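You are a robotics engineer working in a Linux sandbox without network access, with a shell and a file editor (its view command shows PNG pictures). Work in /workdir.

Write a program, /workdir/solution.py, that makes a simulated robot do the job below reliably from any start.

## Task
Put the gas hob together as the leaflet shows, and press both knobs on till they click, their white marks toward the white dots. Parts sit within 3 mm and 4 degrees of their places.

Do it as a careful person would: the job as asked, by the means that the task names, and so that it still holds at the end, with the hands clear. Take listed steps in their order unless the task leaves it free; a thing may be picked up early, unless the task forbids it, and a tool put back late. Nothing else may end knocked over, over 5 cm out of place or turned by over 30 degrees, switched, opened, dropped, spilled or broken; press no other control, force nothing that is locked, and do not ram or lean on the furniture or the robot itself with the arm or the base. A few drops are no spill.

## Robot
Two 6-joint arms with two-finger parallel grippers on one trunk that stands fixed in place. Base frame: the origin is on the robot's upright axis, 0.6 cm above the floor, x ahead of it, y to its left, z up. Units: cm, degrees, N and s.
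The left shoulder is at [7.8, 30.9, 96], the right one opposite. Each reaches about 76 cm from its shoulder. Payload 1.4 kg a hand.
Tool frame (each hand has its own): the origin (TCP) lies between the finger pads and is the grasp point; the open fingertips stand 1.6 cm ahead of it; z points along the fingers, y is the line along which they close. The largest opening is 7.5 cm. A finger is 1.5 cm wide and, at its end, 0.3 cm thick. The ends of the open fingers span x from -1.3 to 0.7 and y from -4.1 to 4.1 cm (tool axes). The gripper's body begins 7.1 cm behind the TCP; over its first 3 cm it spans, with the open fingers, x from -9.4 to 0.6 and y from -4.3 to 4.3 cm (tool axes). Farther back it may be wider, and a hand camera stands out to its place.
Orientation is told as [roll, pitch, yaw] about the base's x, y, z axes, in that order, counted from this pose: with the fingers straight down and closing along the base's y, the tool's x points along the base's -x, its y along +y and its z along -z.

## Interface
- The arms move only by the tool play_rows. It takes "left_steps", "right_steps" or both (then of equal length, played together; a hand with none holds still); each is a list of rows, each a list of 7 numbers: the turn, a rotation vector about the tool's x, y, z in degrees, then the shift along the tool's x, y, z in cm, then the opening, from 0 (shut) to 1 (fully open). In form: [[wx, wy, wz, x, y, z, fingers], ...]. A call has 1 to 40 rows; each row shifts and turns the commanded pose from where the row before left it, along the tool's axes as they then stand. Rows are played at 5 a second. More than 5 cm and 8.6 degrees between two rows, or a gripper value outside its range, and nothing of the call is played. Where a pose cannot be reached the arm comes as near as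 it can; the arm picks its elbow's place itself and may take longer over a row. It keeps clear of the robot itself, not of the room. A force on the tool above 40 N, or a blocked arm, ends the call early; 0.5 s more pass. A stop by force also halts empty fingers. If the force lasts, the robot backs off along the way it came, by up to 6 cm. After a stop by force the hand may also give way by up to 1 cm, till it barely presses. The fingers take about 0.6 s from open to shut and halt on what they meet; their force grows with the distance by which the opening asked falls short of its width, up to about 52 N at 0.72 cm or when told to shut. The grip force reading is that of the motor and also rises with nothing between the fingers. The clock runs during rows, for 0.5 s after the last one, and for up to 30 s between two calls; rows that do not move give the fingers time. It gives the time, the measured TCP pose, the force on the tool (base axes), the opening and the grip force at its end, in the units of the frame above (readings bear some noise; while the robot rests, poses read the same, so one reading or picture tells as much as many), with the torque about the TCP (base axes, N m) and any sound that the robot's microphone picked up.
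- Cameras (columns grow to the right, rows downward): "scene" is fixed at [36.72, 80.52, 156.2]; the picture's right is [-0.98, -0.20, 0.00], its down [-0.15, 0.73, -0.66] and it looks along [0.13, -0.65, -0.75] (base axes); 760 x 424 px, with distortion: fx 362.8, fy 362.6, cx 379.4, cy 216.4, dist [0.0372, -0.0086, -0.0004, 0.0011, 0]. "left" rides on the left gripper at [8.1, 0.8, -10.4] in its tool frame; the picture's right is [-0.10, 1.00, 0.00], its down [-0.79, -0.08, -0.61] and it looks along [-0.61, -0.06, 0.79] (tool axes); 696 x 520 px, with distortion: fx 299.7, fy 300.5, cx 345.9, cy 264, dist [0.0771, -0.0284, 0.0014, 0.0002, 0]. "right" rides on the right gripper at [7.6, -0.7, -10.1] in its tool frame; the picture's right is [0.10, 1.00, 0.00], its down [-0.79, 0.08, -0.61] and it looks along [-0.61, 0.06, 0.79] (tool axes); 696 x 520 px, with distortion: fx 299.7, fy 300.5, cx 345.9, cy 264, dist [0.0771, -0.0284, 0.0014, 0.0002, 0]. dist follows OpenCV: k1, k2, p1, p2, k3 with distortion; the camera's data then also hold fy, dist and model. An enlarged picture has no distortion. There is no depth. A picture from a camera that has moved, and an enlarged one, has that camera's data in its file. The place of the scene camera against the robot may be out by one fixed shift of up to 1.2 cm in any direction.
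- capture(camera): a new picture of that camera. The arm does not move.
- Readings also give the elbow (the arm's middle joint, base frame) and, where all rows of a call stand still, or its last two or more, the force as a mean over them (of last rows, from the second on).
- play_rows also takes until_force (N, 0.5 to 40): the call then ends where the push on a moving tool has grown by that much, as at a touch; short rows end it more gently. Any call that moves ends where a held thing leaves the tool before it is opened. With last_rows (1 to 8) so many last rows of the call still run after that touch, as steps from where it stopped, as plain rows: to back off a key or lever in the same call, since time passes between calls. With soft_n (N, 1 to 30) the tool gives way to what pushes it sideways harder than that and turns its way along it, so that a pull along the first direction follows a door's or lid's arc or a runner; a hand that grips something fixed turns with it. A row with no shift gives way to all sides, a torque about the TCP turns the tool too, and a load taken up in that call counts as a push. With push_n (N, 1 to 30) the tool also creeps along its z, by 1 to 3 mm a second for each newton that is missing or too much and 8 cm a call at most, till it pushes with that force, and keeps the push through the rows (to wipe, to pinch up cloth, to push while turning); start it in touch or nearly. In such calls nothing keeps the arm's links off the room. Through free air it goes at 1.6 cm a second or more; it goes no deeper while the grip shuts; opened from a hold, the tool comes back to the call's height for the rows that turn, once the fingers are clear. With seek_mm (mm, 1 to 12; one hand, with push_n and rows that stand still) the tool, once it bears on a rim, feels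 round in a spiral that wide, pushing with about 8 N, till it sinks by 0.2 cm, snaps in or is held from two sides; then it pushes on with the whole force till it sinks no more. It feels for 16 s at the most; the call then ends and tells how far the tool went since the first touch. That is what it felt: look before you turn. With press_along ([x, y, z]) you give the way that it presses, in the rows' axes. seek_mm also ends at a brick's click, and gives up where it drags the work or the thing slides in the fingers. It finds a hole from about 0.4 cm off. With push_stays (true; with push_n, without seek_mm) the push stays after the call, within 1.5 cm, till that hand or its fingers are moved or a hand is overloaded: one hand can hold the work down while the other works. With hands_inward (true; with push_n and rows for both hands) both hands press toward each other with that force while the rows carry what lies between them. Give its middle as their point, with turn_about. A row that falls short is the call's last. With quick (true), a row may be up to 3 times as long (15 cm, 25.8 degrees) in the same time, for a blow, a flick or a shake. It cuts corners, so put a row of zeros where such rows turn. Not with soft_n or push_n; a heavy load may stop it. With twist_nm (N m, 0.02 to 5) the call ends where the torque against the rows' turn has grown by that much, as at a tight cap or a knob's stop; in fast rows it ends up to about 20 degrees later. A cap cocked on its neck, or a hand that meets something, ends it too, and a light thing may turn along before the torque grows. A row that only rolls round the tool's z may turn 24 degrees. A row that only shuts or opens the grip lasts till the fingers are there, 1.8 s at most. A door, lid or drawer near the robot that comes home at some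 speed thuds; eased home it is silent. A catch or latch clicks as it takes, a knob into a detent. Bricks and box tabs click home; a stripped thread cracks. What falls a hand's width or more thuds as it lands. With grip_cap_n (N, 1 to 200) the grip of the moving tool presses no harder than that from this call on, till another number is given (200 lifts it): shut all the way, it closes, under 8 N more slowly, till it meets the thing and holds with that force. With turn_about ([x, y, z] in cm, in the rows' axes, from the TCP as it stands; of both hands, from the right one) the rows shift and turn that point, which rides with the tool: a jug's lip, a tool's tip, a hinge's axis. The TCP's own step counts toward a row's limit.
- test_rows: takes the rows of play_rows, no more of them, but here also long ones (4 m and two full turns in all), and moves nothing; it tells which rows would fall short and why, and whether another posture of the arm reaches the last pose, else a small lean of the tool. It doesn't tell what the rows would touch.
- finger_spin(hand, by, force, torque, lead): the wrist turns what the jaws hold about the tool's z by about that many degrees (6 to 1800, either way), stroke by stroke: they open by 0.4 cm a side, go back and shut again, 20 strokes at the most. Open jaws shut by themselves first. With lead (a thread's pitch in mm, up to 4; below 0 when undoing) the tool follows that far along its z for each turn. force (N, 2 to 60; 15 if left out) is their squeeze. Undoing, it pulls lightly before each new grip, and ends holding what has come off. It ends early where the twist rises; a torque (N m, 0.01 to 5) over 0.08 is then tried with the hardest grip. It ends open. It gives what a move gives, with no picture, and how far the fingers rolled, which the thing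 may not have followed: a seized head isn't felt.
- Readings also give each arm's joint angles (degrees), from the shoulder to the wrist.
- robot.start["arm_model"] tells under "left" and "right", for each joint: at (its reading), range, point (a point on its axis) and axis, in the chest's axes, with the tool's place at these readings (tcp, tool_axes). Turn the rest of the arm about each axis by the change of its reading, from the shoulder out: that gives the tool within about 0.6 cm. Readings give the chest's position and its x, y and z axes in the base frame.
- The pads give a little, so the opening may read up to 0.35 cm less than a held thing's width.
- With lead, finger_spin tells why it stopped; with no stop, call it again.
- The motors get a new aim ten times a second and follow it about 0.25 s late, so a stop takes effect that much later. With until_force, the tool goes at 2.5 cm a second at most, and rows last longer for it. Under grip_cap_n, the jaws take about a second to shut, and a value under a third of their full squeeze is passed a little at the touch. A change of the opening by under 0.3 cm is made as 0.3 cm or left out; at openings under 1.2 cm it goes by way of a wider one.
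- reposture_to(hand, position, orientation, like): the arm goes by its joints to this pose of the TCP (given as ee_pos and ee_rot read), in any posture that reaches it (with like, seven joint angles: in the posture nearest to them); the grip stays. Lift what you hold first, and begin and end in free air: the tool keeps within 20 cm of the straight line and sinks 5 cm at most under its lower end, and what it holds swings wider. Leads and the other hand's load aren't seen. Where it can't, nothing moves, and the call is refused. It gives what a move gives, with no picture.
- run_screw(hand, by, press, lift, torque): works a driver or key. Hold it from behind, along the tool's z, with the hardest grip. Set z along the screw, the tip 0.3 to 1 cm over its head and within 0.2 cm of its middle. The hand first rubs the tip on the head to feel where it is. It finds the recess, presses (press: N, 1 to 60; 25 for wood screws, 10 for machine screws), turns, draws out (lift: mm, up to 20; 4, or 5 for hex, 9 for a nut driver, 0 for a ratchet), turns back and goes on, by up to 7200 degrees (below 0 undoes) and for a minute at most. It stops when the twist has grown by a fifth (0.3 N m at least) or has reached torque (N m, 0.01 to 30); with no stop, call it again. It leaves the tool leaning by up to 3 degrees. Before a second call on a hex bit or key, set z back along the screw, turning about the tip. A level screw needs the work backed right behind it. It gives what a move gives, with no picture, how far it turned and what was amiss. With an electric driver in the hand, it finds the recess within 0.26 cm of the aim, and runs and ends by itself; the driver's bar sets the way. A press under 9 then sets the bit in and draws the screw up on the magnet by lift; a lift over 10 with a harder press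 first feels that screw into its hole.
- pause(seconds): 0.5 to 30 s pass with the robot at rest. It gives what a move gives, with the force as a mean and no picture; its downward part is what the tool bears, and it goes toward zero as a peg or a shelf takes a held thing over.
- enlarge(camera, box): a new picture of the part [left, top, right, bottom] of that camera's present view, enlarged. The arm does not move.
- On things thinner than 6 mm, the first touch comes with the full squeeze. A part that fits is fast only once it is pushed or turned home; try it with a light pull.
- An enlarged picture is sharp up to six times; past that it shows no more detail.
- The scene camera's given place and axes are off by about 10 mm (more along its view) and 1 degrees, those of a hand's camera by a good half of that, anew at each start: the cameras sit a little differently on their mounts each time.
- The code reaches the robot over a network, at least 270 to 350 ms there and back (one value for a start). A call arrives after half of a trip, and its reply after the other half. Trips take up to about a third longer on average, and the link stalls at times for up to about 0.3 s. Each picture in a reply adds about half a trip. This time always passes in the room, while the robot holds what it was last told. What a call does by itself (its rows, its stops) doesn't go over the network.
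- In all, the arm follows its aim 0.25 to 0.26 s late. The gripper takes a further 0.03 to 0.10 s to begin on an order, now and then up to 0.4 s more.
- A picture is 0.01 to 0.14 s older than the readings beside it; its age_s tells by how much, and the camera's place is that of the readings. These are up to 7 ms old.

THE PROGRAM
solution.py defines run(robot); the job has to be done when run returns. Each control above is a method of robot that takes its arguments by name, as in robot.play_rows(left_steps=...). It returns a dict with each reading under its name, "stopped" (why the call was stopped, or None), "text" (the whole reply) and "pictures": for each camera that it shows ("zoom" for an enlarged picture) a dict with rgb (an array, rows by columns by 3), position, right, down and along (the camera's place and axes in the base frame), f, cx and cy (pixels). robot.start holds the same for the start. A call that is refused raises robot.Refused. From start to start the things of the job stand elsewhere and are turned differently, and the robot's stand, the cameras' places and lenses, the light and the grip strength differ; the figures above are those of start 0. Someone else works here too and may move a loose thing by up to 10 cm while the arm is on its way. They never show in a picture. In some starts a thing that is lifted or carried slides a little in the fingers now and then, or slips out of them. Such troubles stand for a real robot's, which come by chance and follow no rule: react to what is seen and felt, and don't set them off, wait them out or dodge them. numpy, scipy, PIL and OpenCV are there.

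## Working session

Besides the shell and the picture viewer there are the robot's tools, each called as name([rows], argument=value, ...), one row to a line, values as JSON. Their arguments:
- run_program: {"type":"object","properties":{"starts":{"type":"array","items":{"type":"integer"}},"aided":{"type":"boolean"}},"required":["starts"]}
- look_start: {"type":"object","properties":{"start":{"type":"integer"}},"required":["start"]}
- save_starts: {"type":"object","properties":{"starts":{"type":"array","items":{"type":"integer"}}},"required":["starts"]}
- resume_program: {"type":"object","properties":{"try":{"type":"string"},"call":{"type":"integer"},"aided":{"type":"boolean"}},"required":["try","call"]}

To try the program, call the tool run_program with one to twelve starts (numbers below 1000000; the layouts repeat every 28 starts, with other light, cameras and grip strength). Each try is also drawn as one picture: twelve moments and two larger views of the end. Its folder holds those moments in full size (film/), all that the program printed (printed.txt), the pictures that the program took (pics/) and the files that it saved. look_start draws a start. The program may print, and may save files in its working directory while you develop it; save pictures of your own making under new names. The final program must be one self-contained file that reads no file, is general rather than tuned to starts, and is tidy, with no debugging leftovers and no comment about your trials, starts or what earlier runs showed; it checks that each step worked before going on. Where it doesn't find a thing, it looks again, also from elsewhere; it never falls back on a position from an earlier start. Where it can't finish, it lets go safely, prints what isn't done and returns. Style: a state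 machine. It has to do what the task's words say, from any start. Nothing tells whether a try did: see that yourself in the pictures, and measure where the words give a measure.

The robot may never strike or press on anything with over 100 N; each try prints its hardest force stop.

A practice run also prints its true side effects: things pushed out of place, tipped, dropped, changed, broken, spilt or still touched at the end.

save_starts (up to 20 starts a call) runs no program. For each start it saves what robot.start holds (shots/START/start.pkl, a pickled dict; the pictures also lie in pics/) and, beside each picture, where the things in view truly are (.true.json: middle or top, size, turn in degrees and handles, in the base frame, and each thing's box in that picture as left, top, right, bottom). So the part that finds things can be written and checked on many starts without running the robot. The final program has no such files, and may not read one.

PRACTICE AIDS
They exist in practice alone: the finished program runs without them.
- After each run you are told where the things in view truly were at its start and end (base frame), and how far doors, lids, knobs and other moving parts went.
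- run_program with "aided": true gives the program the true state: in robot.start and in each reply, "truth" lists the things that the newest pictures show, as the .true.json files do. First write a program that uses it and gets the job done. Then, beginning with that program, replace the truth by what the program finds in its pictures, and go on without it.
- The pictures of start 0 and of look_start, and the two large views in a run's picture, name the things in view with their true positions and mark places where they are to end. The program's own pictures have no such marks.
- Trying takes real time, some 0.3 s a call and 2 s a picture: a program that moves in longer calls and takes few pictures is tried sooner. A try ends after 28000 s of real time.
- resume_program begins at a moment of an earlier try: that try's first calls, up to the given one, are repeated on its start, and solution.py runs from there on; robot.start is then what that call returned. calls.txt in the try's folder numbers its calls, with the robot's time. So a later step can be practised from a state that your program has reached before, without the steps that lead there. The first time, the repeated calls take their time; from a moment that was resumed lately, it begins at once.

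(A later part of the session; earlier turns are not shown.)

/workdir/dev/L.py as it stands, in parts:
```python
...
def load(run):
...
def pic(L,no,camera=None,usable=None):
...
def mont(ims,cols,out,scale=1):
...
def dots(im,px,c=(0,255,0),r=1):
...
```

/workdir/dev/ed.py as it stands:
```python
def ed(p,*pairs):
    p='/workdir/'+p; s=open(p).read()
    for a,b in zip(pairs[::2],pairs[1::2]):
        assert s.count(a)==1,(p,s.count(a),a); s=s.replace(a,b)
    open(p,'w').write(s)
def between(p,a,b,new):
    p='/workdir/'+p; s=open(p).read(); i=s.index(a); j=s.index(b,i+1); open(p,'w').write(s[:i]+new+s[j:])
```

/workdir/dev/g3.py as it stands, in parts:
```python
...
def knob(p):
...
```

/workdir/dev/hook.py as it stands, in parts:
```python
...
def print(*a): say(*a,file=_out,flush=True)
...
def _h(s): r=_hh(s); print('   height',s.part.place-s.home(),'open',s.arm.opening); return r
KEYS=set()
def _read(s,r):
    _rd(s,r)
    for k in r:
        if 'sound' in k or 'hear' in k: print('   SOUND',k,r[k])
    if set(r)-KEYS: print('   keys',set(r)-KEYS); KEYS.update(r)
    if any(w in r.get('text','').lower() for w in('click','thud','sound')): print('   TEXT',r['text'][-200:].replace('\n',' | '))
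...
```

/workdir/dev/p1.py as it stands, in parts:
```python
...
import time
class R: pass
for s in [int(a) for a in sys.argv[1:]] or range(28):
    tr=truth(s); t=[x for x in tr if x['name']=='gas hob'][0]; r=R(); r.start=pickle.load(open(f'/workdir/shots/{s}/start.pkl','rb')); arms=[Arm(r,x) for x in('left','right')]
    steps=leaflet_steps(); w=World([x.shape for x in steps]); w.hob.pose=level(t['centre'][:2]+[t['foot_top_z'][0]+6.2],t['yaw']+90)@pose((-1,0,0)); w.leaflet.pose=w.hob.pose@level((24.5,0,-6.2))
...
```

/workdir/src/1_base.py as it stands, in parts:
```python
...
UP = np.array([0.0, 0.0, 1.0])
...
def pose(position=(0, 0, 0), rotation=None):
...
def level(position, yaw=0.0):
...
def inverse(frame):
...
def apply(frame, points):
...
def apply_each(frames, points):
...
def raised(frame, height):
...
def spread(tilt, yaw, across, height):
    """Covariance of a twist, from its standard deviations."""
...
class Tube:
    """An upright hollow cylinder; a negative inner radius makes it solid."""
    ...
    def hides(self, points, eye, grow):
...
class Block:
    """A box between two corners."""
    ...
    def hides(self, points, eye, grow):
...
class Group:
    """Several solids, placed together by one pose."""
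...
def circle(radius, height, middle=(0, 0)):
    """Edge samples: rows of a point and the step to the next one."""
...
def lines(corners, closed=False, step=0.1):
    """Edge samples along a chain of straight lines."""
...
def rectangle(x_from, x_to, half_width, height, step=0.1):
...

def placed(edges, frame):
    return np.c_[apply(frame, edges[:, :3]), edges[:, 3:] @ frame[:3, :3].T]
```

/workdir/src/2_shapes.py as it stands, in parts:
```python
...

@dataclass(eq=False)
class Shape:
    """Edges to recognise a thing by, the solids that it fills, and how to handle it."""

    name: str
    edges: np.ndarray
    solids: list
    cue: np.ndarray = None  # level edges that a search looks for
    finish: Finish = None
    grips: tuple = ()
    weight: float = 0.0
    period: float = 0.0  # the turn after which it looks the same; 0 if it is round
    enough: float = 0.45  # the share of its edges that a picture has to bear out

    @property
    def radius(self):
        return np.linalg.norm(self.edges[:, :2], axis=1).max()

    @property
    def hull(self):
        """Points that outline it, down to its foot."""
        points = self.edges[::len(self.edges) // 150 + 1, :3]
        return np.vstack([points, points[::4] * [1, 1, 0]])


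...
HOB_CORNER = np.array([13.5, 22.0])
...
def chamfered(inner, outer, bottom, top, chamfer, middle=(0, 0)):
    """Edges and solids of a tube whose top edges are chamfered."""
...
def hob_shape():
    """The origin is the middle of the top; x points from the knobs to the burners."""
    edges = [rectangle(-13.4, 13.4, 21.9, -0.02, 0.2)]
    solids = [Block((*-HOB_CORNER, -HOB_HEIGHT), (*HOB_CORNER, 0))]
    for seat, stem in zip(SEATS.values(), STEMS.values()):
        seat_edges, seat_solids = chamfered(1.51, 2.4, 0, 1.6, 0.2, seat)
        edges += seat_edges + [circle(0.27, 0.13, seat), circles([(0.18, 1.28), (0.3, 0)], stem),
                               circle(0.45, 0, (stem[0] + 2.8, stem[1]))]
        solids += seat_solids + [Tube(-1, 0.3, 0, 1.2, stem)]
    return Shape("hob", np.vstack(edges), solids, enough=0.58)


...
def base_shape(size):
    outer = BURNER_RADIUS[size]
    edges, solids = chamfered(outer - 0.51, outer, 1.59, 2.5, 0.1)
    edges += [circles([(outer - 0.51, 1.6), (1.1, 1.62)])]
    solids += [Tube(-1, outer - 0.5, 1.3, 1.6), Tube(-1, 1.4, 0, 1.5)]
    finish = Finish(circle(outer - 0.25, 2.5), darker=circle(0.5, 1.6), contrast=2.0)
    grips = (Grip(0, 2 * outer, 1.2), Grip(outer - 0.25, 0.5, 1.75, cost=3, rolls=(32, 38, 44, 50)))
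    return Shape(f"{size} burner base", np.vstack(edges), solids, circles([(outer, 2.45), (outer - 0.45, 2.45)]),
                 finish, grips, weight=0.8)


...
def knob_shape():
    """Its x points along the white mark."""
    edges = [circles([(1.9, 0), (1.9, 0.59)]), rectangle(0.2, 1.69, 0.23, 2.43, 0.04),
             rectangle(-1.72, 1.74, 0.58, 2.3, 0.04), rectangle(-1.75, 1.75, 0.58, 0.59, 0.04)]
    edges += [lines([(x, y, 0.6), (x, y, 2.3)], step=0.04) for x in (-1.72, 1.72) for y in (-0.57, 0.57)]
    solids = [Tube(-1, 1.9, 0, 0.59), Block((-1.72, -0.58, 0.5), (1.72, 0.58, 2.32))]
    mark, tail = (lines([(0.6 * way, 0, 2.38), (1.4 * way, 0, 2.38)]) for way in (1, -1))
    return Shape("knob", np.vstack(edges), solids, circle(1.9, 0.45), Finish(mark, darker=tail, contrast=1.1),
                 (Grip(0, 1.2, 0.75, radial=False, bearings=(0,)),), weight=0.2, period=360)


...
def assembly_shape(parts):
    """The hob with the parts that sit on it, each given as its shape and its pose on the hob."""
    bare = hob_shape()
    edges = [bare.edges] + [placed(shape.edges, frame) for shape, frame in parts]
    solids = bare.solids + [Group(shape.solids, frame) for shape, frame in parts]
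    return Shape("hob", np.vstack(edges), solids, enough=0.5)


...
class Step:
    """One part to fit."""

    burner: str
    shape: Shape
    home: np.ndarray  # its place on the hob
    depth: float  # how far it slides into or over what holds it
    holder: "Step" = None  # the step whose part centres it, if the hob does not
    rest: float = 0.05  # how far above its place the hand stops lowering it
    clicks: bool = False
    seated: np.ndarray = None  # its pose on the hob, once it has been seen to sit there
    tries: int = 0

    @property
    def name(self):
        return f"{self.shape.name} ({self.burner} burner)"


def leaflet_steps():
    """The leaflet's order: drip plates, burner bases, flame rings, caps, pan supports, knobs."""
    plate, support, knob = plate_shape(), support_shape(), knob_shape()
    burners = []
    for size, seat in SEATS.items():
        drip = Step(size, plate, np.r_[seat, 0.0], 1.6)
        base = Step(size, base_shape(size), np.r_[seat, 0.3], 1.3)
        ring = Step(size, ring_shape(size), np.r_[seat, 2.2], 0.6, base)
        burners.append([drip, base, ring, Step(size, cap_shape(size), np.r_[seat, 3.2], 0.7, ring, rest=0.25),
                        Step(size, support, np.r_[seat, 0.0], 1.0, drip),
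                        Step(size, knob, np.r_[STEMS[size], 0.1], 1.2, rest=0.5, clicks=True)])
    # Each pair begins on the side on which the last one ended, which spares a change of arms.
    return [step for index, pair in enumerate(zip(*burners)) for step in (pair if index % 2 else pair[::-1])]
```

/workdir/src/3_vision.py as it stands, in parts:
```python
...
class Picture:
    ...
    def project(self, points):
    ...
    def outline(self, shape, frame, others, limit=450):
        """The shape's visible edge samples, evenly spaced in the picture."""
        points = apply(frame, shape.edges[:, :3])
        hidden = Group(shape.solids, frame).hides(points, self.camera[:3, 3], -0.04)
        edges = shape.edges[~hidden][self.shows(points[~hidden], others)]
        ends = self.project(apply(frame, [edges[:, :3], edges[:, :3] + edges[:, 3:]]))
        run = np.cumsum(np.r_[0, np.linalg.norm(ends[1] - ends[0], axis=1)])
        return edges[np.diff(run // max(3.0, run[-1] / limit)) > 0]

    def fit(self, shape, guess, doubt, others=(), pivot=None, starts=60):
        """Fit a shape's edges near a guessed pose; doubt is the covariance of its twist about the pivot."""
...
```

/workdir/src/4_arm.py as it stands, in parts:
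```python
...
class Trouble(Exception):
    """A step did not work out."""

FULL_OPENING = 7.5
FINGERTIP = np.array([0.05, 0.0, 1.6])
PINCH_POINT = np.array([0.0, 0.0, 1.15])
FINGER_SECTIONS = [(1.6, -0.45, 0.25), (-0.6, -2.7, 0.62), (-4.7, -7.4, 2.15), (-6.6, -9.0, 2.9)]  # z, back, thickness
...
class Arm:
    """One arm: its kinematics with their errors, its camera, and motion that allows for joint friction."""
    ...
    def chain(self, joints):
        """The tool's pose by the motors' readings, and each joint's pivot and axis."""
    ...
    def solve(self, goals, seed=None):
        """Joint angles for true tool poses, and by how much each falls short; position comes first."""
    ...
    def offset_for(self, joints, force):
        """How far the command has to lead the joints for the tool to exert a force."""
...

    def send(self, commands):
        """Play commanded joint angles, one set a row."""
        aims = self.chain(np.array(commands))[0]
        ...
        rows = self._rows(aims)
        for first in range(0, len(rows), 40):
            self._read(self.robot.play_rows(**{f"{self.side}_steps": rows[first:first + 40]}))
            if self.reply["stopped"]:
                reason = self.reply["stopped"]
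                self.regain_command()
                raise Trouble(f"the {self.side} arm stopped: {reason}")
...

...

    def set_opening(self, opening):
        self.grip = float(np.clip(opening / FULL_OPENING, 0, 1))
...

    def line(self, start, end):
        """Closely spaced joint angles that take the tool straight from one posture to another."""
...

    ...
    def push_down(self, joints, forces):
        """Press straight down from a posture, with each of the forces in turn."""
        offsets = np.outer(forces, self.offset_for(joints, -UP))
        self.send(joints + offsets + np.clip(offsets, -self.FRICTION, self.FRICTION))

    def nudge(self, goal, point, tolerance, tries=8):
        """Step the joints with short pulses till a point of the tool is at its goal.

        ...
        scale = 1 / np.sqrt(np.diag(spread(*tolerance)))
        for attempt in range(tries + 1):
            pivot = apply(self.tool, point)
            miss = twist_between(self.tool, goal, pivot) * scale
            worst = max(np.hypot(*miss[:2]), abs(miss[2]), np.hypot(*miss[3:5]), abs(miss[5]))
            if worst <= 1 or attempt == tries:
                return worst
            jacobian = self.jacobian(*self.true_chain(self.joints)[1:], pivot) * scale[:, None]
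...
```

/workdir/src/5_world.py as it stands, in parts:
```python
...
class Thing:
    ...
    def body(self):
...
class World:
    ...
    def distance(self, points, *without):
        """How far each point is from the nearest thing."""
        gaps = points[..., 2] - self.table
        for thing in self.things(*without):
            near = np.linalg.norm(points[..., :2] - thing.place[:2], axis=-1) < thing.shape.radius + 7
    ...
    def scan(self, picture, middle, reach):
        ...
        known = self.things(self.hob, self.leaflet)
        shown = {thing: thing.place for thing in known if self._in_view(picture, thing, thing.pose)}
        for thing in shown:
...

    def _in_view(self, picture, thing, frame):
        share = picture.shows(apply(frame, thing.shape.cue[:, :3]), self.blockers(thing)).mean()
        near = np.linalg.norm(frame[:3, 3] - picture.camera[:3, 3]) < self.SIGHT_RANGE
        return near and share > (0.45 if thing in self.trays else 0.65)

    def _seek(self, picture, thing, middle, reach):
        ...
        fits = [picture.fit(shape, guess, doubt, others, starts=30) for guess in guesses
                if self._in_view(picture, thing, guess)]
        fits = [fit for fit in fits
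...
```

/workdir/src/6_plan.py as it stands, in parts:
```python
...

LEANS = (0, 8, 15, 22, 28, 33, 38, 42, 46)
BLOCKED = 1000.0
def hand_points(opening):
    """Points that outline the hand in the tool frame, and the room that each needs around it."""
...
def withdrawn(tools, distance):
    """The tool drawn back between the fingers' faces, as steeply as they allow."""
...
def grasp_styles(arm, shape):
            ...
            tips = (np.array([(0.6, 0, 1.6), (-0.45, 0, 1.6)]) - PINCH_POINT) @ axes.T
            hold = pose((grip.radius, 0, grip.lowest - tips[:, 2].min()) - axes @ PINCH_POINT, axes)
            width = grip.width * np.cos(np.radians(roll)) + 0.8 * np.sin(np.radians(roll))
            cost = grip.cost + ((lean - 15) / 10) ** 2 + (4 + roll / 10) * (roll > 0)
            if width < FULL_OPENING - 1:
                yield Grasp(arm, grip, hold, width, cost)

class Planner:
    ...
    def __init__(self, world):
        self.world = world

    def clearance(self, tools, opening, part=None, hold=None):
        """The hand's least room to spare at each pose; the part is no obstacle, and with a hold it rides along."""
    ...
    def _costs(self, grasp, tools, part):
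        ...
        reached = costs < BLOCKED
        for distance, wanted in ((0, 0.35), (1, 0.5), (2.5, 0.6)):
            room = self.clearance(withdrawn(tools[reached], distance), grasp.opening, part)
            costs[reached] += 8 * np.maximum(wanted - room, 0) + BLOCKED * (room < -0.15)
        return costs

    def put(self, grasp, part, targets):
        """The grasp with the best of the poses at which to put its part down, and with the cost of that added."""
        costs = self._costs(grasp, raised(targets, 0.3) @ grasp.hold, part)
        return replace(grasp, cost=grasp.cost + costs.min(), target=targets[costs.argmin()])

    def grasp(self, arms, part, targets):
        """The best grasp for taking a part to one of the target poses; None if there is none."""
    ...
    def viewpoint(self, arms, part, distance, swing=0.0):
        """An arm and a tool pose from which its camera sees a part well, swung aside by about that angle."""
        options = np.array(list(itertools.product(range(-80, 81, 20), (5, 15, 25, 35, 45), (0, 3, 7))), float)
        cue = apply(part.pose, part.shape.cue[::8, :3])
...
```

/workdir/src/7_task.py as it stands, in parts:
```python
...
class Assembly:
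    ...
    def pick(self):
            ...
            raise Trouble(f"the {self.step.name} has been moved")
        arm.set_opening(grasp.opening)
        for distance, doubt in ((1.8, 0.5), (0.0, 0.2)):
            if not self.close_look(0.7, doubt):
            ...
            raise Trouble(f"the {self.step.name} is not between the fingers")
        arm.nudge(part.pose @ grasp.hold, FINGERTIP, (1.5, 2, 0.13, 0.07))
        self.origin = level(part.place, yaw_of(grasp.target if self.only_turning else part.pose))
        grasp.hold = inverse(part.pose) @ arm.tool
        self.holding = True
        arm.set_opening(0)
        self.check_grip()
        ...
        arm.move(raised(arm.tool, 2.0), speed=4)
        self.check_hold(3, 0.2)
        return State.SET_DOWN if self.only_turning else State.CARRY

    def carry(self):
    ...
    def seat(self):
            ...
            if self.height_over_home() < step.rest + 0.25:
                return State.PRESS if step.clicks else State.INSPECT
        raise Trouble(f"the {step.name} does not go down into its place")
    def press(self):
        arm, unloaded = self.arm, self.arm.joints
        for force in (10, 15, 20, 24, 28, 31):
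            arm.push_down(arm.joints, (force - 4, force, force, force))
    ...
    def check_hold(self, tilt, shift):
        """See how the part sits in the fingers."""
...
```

View /workdir/view/a.png

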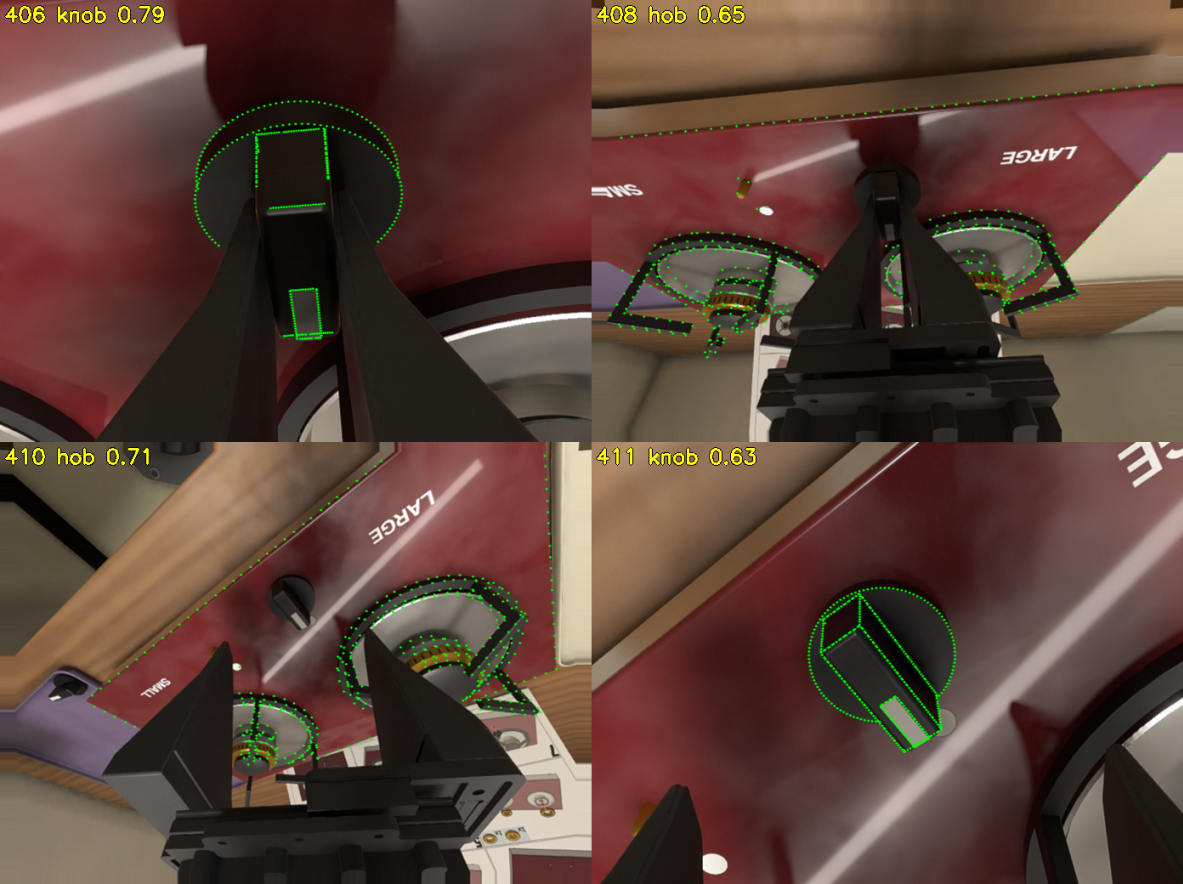

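```bash
cd /workdir && cat > dev/h2.py <<'EOF'
exec(open('/workdir/dev/L.py').read())
steps=leaflet_steps(); shapes={s.shape.name:s.shape for s in steps}
res={}
for d in sorted(glob.glob('/workdir/runs/017*')):
    L=load(d); log=L['log']; seated={}; 
    # seated poses from text
    import re
    for m in re.finditer(r'SEATED (.*) \((\w+) burner\) \[(.*)\] (\S+) (\S+)',open(d+'/log.txt').read()):
        st=[s for s in steps if s.shape.name==m[1] and s.burner==m[2]][0]; o=np.array(m[3].split(),float)
        if m[1]!='knob': seated[st]=level(st.home+o*[1,1,0],float(m[5]))
    for k,f in enumerate(log):
        if f['name']=='knob' and 'inspect' in f['by']:
            h=log[k-1]; wide=pic(L,h['no'],h['camera'],h['usable'])
            knob_cam=inverse(f['camera'])@f['pose']; knob=Thing(shapes['knob'],h['camera']@knob_cam)
            def off(hp):
                p=(inverse(hp)@knob.pose)[:3,3]; return p-[-9.8,4.5*np.sign(p[1]),0.05]
            res.setdefault('orig',[]).append(off(h['pose']))
            bare=hob_shape(); near=(np.abs(bare.edges[:,1])<6)&(bare.edges[:,0]<-5)&(bare.edges[:,0]>-11)
            for wp,wd in ((1,1),(0.3,1),(0.3,4),(0.01,4),(1,8)):
                sh=assembly_shape([(s.shape,p) for s,p in seated.items()]); n=len(bare.edges)
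                sh.edges[n:,3:]*=wp; sh.edges[:n][near,3:]*=wd
                r=wide.fit(sh,h['guess'],h['doubt']*4,[knob],h['pivot'],100)
                res.setdefault((wp,wd),[]).append(np.r_[off(r.pose),r.score])
for k,v in res.items(): print(k,np.mean(v,0),np.std(v,0))
EOF
python3 dev/h2.py
```

```text
orig [ 0.17  0.09 -0.01] [0.03 0.05 0.03]
(1, 1) [ 0.17  0.08 -0.01  0.68] [0.03 0.06 0.03 0.03]
(0.3, 1) [ 0.18  0.07 -0.02  0.71] [0.03 0.05 0.04 0.05]
(0.3, 4) [ 0.17  0.07 -0.02  0.69] [0.06 0.05 0.05 0.05]
(0.01, 4) [ 0.15  0.04 -0.04  0.78] [0.08 0.06 0.07 0.07]
(1, 8) [ 0.17  0.07 -0.02  0.66] [0.03 0.05 0.03 0.03]
```

```bash
cd /workdir && cat > dev/h3.py <<'EOF'
exec(open('/workdir/dev/L.py').read())
K=knob_shape(); res={}; ims=[]
for d in sorted(glob.glob('/workdir/runs/017*')):
    L=load(d); log=L['log']
    for k,f in enumerate(log):
        if f['name']=='knob' and 'inspect' in f['by']:
            h=log[k-1]; wide=pic(L,h['no'],h['camera'],h['usable']); zoom=pic(L,f['no'],h['camera'],f['usable'])
            knob=Thing(K,h['camera']@inverse(f['camera'])@f['pose']); H=h['pose']; rel=lambda p:(inverse(H)@p)[:3,3]
            sg=np.sign(rel(knob.pose)[1])
            r=wide.fit(K,knob.pose,spread(0,1,0.2,0)); res.setdefault('wide-zoom',[]).append(rel(r.pose)-rel(knob.pose))
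            dot=Shape('d',circle(0.45,0.0),[Block((0,0,-9),(1,1,-8))])
            for nm,p in (('zoom',zoom),('wide',wide)):
              for w,s in (('own',sg),('other',-sg)):
                g=H@level((-7,4.5*s,0)); r=p.fit(dot,g,spread(0,0,0.2,0),[knob])
                if r.score>0.5: res.setdefault('dot '+nm+w,[]).append(np.r_[rel(r.pose)-rel(g),r.score])
            if sg>0:
                b=hob_shape(); px=zoom.project(apply(H,b.edges[:,:3])); c=zoom.project(apply(H,(-8.6,-4.5,0.5)))
                im=dots(zoom.rgb.copy(),px); ims.append(cv2.resize(cv2.getRectSubPix(im,(200,200),tuple(map(float,c))),None,fx=1.8,fy=1.8))
for k,v in res.items(): print(k,len(v),np.mean(v,0),np.std(v,0))
mont(ims,3,'a')
EOF
python3 dev/h3.py
```

```text
wide-zoom 12 [-0.01 -0.01  0.  ] [0.01 0.   0.  ]
dot zoomown 7 [ 0.16  0.11 -0.    0.99] [0.01 0.06 0.   0.01]
dot zoomother 7 [ 0.17  0.11 -0.    0.95] [0.03 0.05 0.   0.04]
```

```bash
cd /workdir && cat > dev/h4.py <<'EOF'
exec(open('/workdir/dev/L.py').read())
res={}; ims=[]; none=[Block((0,0,-90),(1,1,-80))]
e=circle(0.45,0.0); e[:,3:]*=5; dot=Shape('d',e,none); se,so=chamfered(1.51,2.4,0,1.6,0.2); seat=Shape('s',se[0],so)
for d in sorted(glob.glob('/workdir/runs/017*')):
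    L=load(d); log=L['log']
    for k,h in enumerate(log):
        late=k+1<len(log) and log[k+1]['name']=='knob' and 'inspect' in h['by']
        if h['name']=='hob' and ('calibrate' in h['by'] or late):
            p=pic(L,h['no'],h['camera'],h['usable']); H=h['pose']; rel=lambda p:(inverse(H)@p)[:3,3]
            for s in (1,-1):
                for nm,sh,g in (('dot',dot,(-7,4.5*s,0)),('seat',seat,(3.2,11*s,0)),('side',Shape('l',lines([(-13,0,-0.02),(13,0,-0.02)]),none),(0,21.9*s,0)),('end',Shape('l',lines([(0,-21,-0.02),(0,21,-0.02)]),none),(13.4*s,0,0))):
                    g=H@level(g); r=p.fit(sh,g,spread(0,0,0.12,0))
                    if r.score>0.6: res.setdefault((late,nm,s),[]).append(np.r_[rel(r.pose)-rel(g),r.score])
for k,v in sorted(res.items()): print(k,len(v),np.mean(v,0),np.std(v,0))
EOF
python3 dev/h4.py
```

```text
(False, 'dot', -1) 45 [ 0.03  0.   -0.    0.95] [0.03 0.02 0.   0.06]
(False, 'dot', 1) 45 [ 0.03  0.   -0.    0.95] [0.04 0.02 0.   0.06]
(False, 'end', -1) 49 [-0.03  0.   -0.    0.93] [0.06 0.   0.   0.05]
(False, 'end', 1) 80 [-0.   -0.   -0.    0.92] [0.01 0.   0.   0.09]
(False, 'seat', -1) 69 [ 0.01 -0.   -0.    0.75] [0.02 0.01 0.   0.07]
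(False, 'seat', 1) 69 [ 0.01 -0.    0.    0.73] [0.02 0.02 0.   0.08]
(False, 'side', -1) 64 [-0.    0.01 -0.    0.89] [0.   0.01 0.   0.07]
(False, 'side', 1) 64 [ 0.   -0.01  0.    0.86] [0.   0.01 0.   0.09]
(True, 'dot', -1) 8 [ 0.12  0.07 -0.    0.81] [0.02 0.03 0.   0.09]
(True, 'dot', 1) 6 [ 0.1   0.06 -0.    0.81] [0.01 0.03 0.   0.09]
(True, 'end', -1) 12 [-0.01 -0.    0.    0.95] [0.01 0.   0.   0.02]
(True, 'end', 1) 9 [-0.01  0.    0.    0.69] [0.02 0.   0.   0.05]
(True, 'side', -1) 7 [-0.    0.09  0.    0.88] [0.   0.05 0.   0.1 ]
(True, 'side', 1) 7 [ 0.    0.02 -0.    0.78] [0.   0.04 0.   0.11]
```

```bash
cd /workdir && sed -i 's/for wp,wd in .*/for wp,wd in ((0.3,15),(0.15,15),(0.5,25),(1,40)):/; s/near=(np.abs(bare.edges\[:,1\])<6)&(bare.edges\[:,0\]<-5)&(bare.edges\[:,0\]>-11)/near=(np.abs(bare.edges[:,1])<6)\&(bare.edges[:,0]<-5)\&(bare.edges[:,0]>-8)/' dev/h2.py && python3 dev/h2.py; cat > dev/h5.py <<'EOF'
exec(open('/workdir/dev/L.py').read())
ims=[]
for r in ('017_start24','017_start0','017_start15'):
    L=load(r); log=L['log']
    ks=[k for k,f in enumerate(log) if f['name']=='knob' and 'inspect' in f['by']]
    for k in ks:
        h=log[k-1]; z=pic(L,log[k]['no'],h['camera']); w=pic(L,h['no'],h['camera'])
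        px=(h['px']-w.centre)/w.focal*z.focal+z.centre
        ims.append(dots(z.rgb.copy(),px,r=2))
mont(ims[:4],2,'a',0.85)
EOF
python3 dev/h5.py
```

```text
orig [ 0.17  0.09 -0.01] [0.03 0.05 0.03]
(0.3, 15) [ 0.17  0.06 -0.03  0.7 ] [0.06 0.04 0.04 0.05]
(0.15, 15) [ 0.17  0.06 -0.03  0.72] [0.06 0.04 0.04 0.06]
(0.5, 25) [ 0.17  0.06 -0.03  0.68] [0.05 0.04 0.04 0.04]
(1, 40) [ 0.17  0.06 -0.03  0.67] [0.03 0.04 0.04 0.04]
```

View /workdir/view/a.png

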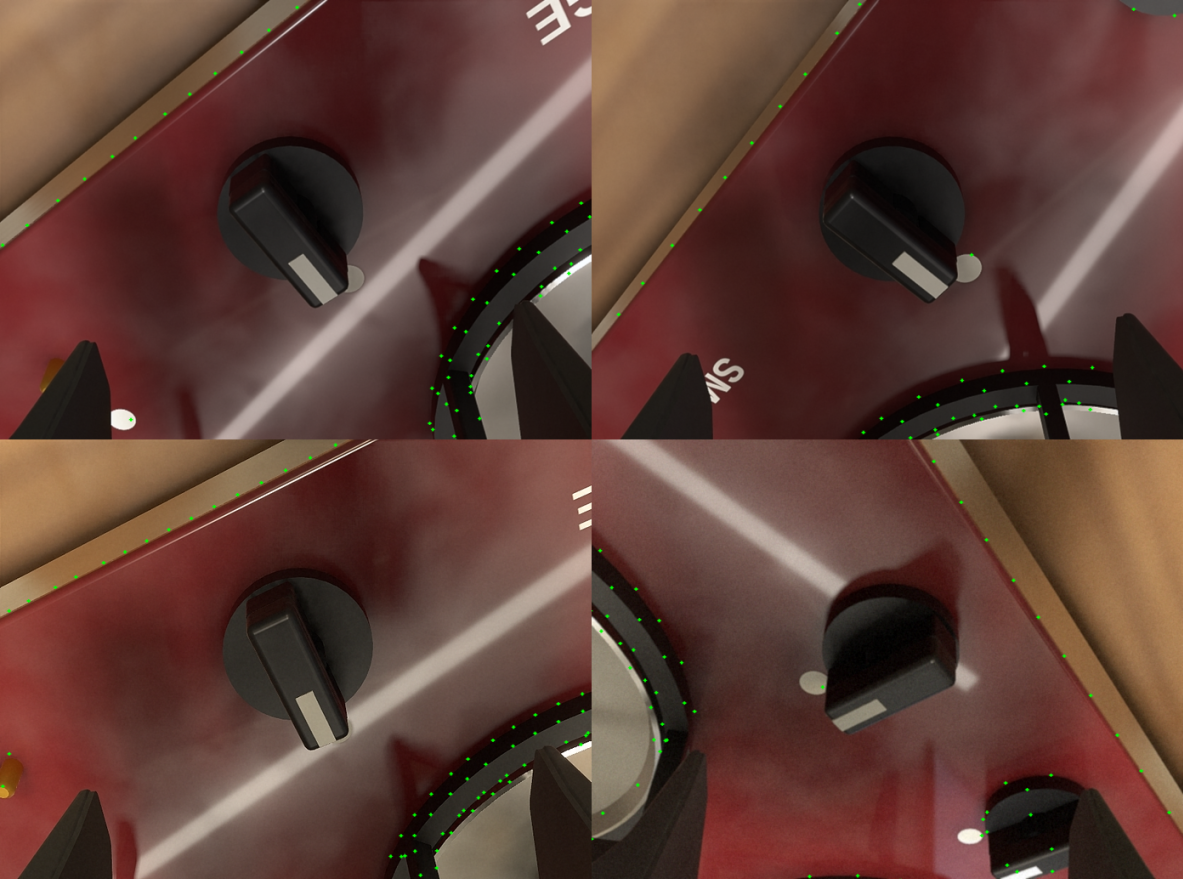

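```bash
cd /workdir && cat > /tmp/e.py <<'EOF'
exec(open('dev/ed.py').read())
ed('src/2_shapes.py',
'''    enough: float = 0.45  # the share of its edges that a picture has to bear out
''','''    enough: float = 0.45  # the share of its edges that a picture has to bear out
    rounded: int = 0  # so many of its first edge samples show only against the background
    clicks: bool = False
''',
'''    edges = [rectangle(-13.4, 13.4, 21.9, -0.02, 0.2)]
''','''    edges = [rectangle(-13.4, 13.4, 21.9, -0.02, 0.2), rectangle(-13.5, 13.5, 22, -0.3, 0.2)]
''',
'''np.vstack(edges), solids, enough=0.58)''','''np.vstack(edges), solids, enough=0.58, rounded=len(edges[0]))''',
'''    return Shape("hob", np.vstack(edges), solids, enough=0.5)''','''    return replace(bare, edges=np.vstack(edges), solids=solids, enough=0.5)''',
'''lowering it
    clicks: bool = False
''','''lowering it
''',
'rest=0.5, clicks=True)','rest=0.5)','weight=0.2, period=360)','weight=0.2, period=360, clicks=True)')
ed('src/7_task.py','step.clicks','step.shape.clicks')
ed('src/3_vision.py',
'''        points = apply(frame, shape.edges[:, :3])
        hidden = Group(shape.solids, frame).hides(points, self.camera[:3, 3], -0.04)
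''','''        points, body, eye = apply(frame, shape.edges[:, :3]), Group(shape.solids, frame), self.camera[:3, 3]
        hidden, rounded = body.hides(points, eye, -0.04), points[:shape.rounded]
        hidden[:shape.rounded] |= body.hides(rounded, 2 * rounded - eye, -0.11)
''')
EOF
python3 /tmp/e.py; cat > dev/h6.py <<'EOF'
exec(open('/workdir/dev/L.py').read())
# offset of the near edges, from bare-hob pictures fitted without them
none=[Block((0,0,-90),(1,1,-80))]; bare=hob_shape(); n=bare.rounded; bare.edges=bare.edges[bare.edges[:,2]>-0.1]; rows=[]
for d in sorted(glob.glob('/workdir/runs/017*'))[:6]:
    L=load(d); log=L['log']
    for k,h in enumerate(log):
        if h['name']=='hob' and ('calibrate' in h['by'] or 'survey' in h['by']):
            p=pic(L,h['no'],h['camera'],h['usable']); r=p.fit(bare,h['pose'],spread(0.5,0.5,0.2,0.2)); H=r.pose; eye=apply(inverse(H),p.camera[:3,3])
            if r.samples<250: continue
            for ax,s in itertools.product((0,1),(1,-1)):
                e=lines([(0,-21,0),(0,21,0)]) if ax==0 else lines([(-13,0,0),(13,0,0)]); o=np.zeros(3); o[ax]=s*HOB_CORNER[ax]
                f=p.fit(Shape('l',e,none),H@level(o),spread(0,0,0.12,0))
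                if f.score>0.8 and f.samples>40: rows.append(((s*eye[ax]-HOB_CORNER[ax])/eye[2],s*(inverse(H)@f.pose)[ax,3]-HOB_CORNER[ax],ax))
R=np.array(rows)
for lo in np.arange(-1.5,1,0.1):
  for ax in (0,1):
    m=(R[:,0]>=lo)&(R[:,0]<lo+.1)&(R[:,2]==ax)
    if m.any(): print(f'{R[m,0].mean():.2f}',ax,m.sum(),np.percentile(R[m,1],[10,50,90]))
EOF
python3 dev/h6.py;  sed -i 's/for wp,wd in .*/for wp,wd in ((1,1),(0.4,1),(0.4,8)):/' dev/h2.py && python3 dev/h2.py
```

```text
-1.47 1 2 [-0.13 -0.13 -0.13]
-1.34 1 5 [-0.13 -0.12 -0.12]
-1.24 0 7 [-0.12 -0.12 -0.12]
-1.27 1 2 [-0.11 -0.11 -0.11]
-1.13 0 5 [-0.12 -0.12 -0.12]
-1.06 0 11 [-0.12 -0.12 -0.11]
-0.92 0 6 [-0.12 -0.11 -0.1 ]
-0.85 0 13 [-0.11 -0.11 -0.11]
-0.64 1 12 [-0.11 -0.11 -0.11]
-0.50 0 1 [-0.1 -0.1 -0.1]
-0.55 1 3 [-0.11 -0.11 -0.11]
-0.46 0 10 [-0.11 -0.1  -0.1 ]
-0.34 1 7 [-0.11 -0.11 -0.11]
-0.27 1 2 [-0.09 -0.09 -0.09]
-0.11 0 4 [-0.09 -0.09 -0.09]
-0.06 0 6 [-0.09 -0.09 -0.08]
0.05 0 5 [-0.01  0.02  0.03]
0.13 0 7 [0.02 0.04 0.05]
0.21 0 1 [0.09 0.09 0.09]
orig [ 0.17  0.09 -0.01] [0.03 0.05 0.03]
(1, 1) [0.11 0.09 0.03 0.64] [0.06 0.07 0.04 0.02]
(0.4, 1) [0.02 0.07 0.07 0.65] [0.02 0.08 0.06 0.04]
(0.4, 8) [0.03 0.05 0.02 0.65] [0.02 0.05 0.04 0.04]
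```

```bash
cd /workdir && sed -i 's/22, -0.3, 0.2)/22, -0.4, 0.2)/' src/2_shapes.py; sed -i 's/for wp,wd in .*/for wp,wd in ((0.4,4),(0.25,4),(0.4,8)):/' dev/h2.py && python3 dev/h2.py;  sed -i 's/22, -0.4, 0.2)/22, -0.25, 0.2)/' src/2_shapes.py; python3 dev/h2.py
```

```text
orig [ 0.17  0.09 -0.01] [0.03 0.05 0.03]
(0.4, 4) [0.01 0.06 0.05 0.64] [0.03 0.06 0.05 0.04]
(0.25, 4) [-0.01  0.06  0.05  0.66] [0.02 0.06 0.06 0.05]
(0.4, 8) [0.02 0.05 0.02 0.64] [0.04 0.05 0.05 0.04]
orig [ 0.17  0.09 -0.01] [0.03 0.05 0.03]
(0.4, 4) [0.03 0.07 0.04 0.66] [0.02 0.06 0.05 0.04]
(0.25, 4) [0.03 0.06 0.03 0.68] [0.02 0.06 0.04 0.05]
(0.4, 8) [0.04 0.05 0.02 0.65] [0.02 0.05 0.04 0.04]
```

```bash
cd /workdir && cat > /tmp/e.py <<'EOF'
exec(open('dev/ed.py').read())
ed('src/1_base.py','''def placed(edges, frame):
    return np.c_[apply(frame, edges[:, :3]), edges[:, 3:] @ frame[:3, :3].T]
''','''def placed(edges, frame, weight=1.0):
    """The edges moved to a pose; the weight tells how much they count in a fit."""
    return np.c_[apply(frame, edges[:, :3]), weight * edges[:, 3:] @ frame[:3, :3].T]
''')
ed('src/2_shapes.py','22, -0.25, 0.2)','22, -0.27, 0.2)',
'circle(0.45, 0, (stem[0] + 2.8, stem[1]))]','placed(circle(0.45, 0, stem), pose((2.8, 0, 0)), weight=4)]',
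'[placed(shape.edges, frame) for shape','[placed(shape.edges, frame, weight=0.3) for shape',
'rolls=(32, 38, 44, 50)))','rolls=(32, 38, 44, 50), gap=0.65))')
ed('src/4_arm.py',
'FULL_OPENING = 7.5\n','FULL_OPENING = 7.5\nHARDEST_PUSH = 31.0\n',
'def send(self, commands):','def send(self, commands, **options):',
'rows[first:first + 40]}))','rows[first:first + 40]}, **options))',
'''            if self.reply["stopped"]:
                reason = self.reply["stopped"]
''','''            if self.reply["stopped"] or "out of reach" in self.reply["text"]:
                reason = self.reply["stopped"] or "out of reach"
''',
'''    def line(self, start, end):''','''    def shut(self):
        """Close gently, so that nothing is flicked away, and squeeze only once the fingers touch."""
        self.grip = 0.0
        self.send([self.command] * 7, grip_cap_n=7)
        self.send([self.command] * 2, grip_cap_n=200)

    def line(self, start, end):''',
'''        for attempt in range(tries + 1):
            pivot''','''        least = np.inf
        for attempt in range(tries + 1):
            pivot''',
'''            if worst <= 1 or attempt == tries:
''','''            least = min(least, worst)
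            if worst <= 1 or worst > least + 8 or attempt == tries:
''')
ed('src/5_world.py',
'''if self._in_view(picture, thing, thing.pose)}''','''if self._in_view(picture, thing, thing.pose, 0.15)}''',
'''if self._in_view(picture, thing, guess)]''','''if self._in_view(picture, thing, guess, 0.45)]''',
'def _in_view(self, picture, thing, frame):','def _in_view(self, picture, thing, frame, share_of_tray):',
'(0.45 if thing in self.trays else 0.65)','(share_of_tray if thing in self.trays else 0.65)',
'''        gaps = points[..., 2] - self.table
''','''        gaps = np.minimum(points[..., 2] - self.table, ROBOT_BODY.distance(points))
''',
'''@dataclass(eq=False)
class Thing:''','''ROBOT_BODY = Group([Block((-20, -43, 62), (17, 43, 84.8)), Block((-20, -22, 0), (13, 22, 84)),
                    Tube(-1, 5.5, 84, 108, (7.8, 30.9)), Tube(-1, 5.5, 84, 108, (7.8, -30.9))], np.eye(4))


@dataclass(eq=False)
class Thing:''')
ed('src/6_plan.py',
'LEANS = (0, 8, 15, 22, 28, 33, 38, 42, 46)','LEANS = (0, 8, 15, -8, 22, -16, 28, -24, 33, 38, 42, 46)',
'''            hold = pose((grip.radius, 0, grip.lowest - tips[:, 2].min()) - axes @ PINCH_POINT, axes)
            width = grip.width * np.cos(np.radians(roll)) + 0.8 * np.sin(np.radians(roll))
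''','''            width = grip.width * np.cos(np.radians(roll)) + 0.8 * np.sin(np.radians(roll))
            deeper = width / 2 * np.tan(np.radians(roll)) * UP  # till the upper fingertip is that low
            hold = pose((grip.radius, 0, grip.lowest - tips[:, 2].min()) + axes @ (deeper - PINCH_POINT), axes)
''',
'''        self.world = world
''','''        self.world = world
        self.mishaps = []  # tool poses at which taking a part failed
''',
'''        for distance, wanted in ((0, 0.35), (1, 0.5), (2.5, 0.6)):
            room = self.clearance(withdrawn(tools[reached], distance), grasp.opening, part)
            costs[reached] += 8 * np.maximum(wanted - room, 0) + BLOCKED * (room < -0.15)
        return costs
''','''        for distance, opened, wanted in ((0, 0, 0.25), (0, 0.5, 0.25), (0, 1, 0.35), (1, 1, 0.5), (2.5, 1, 0.6)):
            opening = grasp.width + opened * (grasp.opening - grasp.width)
            room = self.clearance(withdrawn(tools[reached], distance), opening, part)
            costs[reached] += 8 * np.maximum(wanted - room, 0) + 30 * np.maximum(0.1 - room, 0) + BLOCKED * (room < -0.2)
        for mishap in self.mishaps:
            apart = np.linalg.norm((tools - mishap)[:, :3] / [0.7, 0.7, 0.7, 3], axis=(1, 2))
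            costs += 6 * np.exp(-apart ** 2)
        return costs + self.crowding(tools)

    @staticmethod
    def crowding(tools):
        """A cost for poses near the robot's own body, where the arm may refuse to go."""
        points, room = hand_points(0)
        return 3 * np.maximum(1.5 - (ROBOT_BODY.distance(apply_each(tools, points)) - room).min(1), 0)
''',
'''        costs = self._costs(grasp, raised(targets, 0.3) @ grasp.hold, part)
''','''        arm, tools = grasp.arm, raised(targets, 0.3) @ grasp.hold
        costs = self._costs(grasp, tools, part)
        if part.shape.clicks:
            costs += self.crowding(arm.chain(arm.pushing(arm.solve(tools)[0], HARDEST_PUSH))[0])
''',
'''(5, 15, 25, 35, 45), (0, 3, 7)''','''(-10, 5, 15, 25, 35, 45), (0, 3, 7)''')
ed('src/4_arm.py','''        offsets = np.outer(forces, self.offset_for(joints, -UP))
        self.send(joints + offsets + np.clip(offsets, -self.FRICTION, self.FRICTION))
''','''        self.send([self.pushing(joints, force) for force in forces])
''','''    def set_opening(self''','''    def pushing(self, joints, force):
        offsets = self.offset_for(joints, -force * UP)
        return joints + offsets + np.clip(offsets, -self.FRICTION, self.FRICTION)

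    def set_opening(self''')
ed('src/7_task.py',
'''        arm.nudge(part.pose @ grasp.hold, FINGERTIP, (1.5, 2, 0.13, 0.07))
''','''        if arm.nudge(part.pose @ grasp.hold, FINGERTIP, (1.5, 2, 0.13, 0.07)) > 2 + self.step.tries:
            raise Trouble(f"the fingers do not get to the {self.step.name}")
''',
'''        arm.set_opening(grasp.opening)
        for distance''','''        self.planner.mishaps.append(part.pose @ grasp.hold)  # till it is seen to have worked
        arm.set_opening(grasp.opening)
        for distance''',
'arm.set_opening(0)','arm.shut()',
'''        self.check_hold(3, 0.2)
''','''        self.check_hold(3, 0.2)
        self.planner.mishaps.pop()
''',
'(10, 15, 20, 24, 28, 31)','(10, 15, 20, 24, 28, HARDEST_PUSH)')
ed('dev/p1.py','class R: pass','''class R:
    Refused=KeyError
    def reposture_to(s,**k): return s.start''')
ed('dev/hook.py','KEYS=set()','''KEYS=set()
_sd=Arm.send
def _send(s,c,**o):
    _sd(s,c,**o)
    if o: print('   shut',o,s.opening,s.reply[s.side+'_grip_force'])
Arm.send=_send''')
EOF
python3 /tmp/e.py; dev/mk.sh dev/hook.py; (python3 dev/p1.py $(seq 0 13) > /tmp/a.txt 2>&1 & python3 dev/p1.py $(seq 14 27) > /tmp/b.txt 2>&1; wait); cat /tmp/a.txt /tmp/b.txt
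```

```text
 0 22:1 w22r22:14 w15r32:12 28:3 22:1 w28:5 22:2 22:3 w15:1 w15:1 15:1 -0:18  6s
 1 15:1 15:1 w15:3 22:1 15:1 w15:3 15:1 15:2 w15:1 w15:1 28:61 -0:4  5s
 2 15:1 15:1 w15:3 28:3 15:0 w15:3 15:1 15:1 w15:1 w15:1 -0:4 NONE(27)  4s
 3 15:1 38:6 w28:6 15:0 15:0 w15:3 15:1 15:2 w15:1 w15:1 -0:6 8:4  5s
 4 22:1 38:7 w15r32:11 42:10 22:1 w15:3 15:1 22:3 w15:1 w15:1 15:1 NONE(29)  8s
 5 42:9 22:1 w22:4 w15r32:13 28:2 w15:3 15:1 28:3 w22:1 w15:1 15:1 NONE(34)  8s
 6 15:1 42:10 w38:9 15:1 15:1 w15:4 15:1 15:2 w15:1 w15:1 15:1 -0:5  7s
 7 22:1 42:9 w33:8 28:2 22:1 w15:4 22:2 22:3 w15:1 w15:1 15:1 NONE(26)  7s
 8 w15r22:10 15:1 w15:4 w8r44:22 33:4 w15:3 15:1 28:5 w22:2 w15:1 -0:3 15:1  8s
 9 22:1 22:1 w28:5 33:4 15:1 w15:3 15:1 15:2 w15:1 w15:1 NONE(26) -0:4  7s
10 22:1 28:2 w28:5 22:1 15:0 w15:3 15:2 15:1 w15:1 w15:1 8:3 8:2  5s
11 33:4 15:1 w15:3 w15r32:12 22:1 w15:3 15:1 22:4 w15:1 w15:1 -0:5 NONE(32)  8s
12 28:3 15:0 w15:3 33:4 15:1 w15:3 15:1 15:2 w15:1 w15:1 NONE(22) 8:2  5s
13 33:4 15:1 w15:4 42:9 15:1 w15:3 15:1 15:1 w15:1 w15:1 -0:66 NONE(31)  7s
14 15:0 22:1 w15r44:13 15:1 15:0 w15:3 15:1 15:2 w15:1 w15:1 -0:4 NONE(23)  6s
15 22:1 33:5 w15r44:13 33:5 22:1 w15:3 8:2 22:2 w15:1 w15:1 15:1 15:2  6s
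16 15:0 28:3 w28:7 22:1 15:0 w15:3 15:3 15:1 w15:1 w15:1 8:2 8:1  4s
17 33:4 15:1 w15:3 33:4 15:1 w15:3 15:1 15:2 w15:1 w15:1 -0:9 -0:4  6s
18 22:2 22:1 w15:4 28:2 15:1 w15:3 15:1 15:2 w15:1 w15:1 8:2 8:2  5s
19 15:0 22:1 w22:4 22:1 15:0 w15:3 15:1 15:2 w15:1 w15:1 8:1 8:2  5s
20 15:0 w22r22:14 w15r32:12 22:1 15:0 w28:5 22:2 15:1 w15:1 w15:1 NONE(37) 8:2  7s
21 w15r22:13 28:3 w33:9 w8r38:17 28:3 w15:3 15:1 28:4 w22:2 w15:1 15:1 15:1  10s
22 22:1 w22r22:14 w15r38:14 w15r38:12 15:0 w33:7 28:4 8:2 w15:1 w22:2 15:1 NONE(29)  11s
23 22:1 w42r22:20 w8r44:15 33:4 22:1 w28:6 22:2 22:2 w15:1 w15:1 15:1 15:2  9s
24 15:1 22:1 w22:4 38:7 15:1 w15:3 15:1 15:2 w15:1 w15:1 8:1 X22:16  6s
25 28:2 28:3 w28:6 33:4 22:1 w15:3 15:1 22:2 w15:1 w15:1 15:1 NONE(30)  6s
26 28:2 28:3 w15r32:12 46:12 15:0 w15:3 15:1 15:2 w15:1 w15:0 15:1 15:1  7s
27 28:4 28:2 w28:5 42:9 22:1 w15:3 15:1 22:2 w15:1 w15:1 NONE(30) 15:2  7s
```

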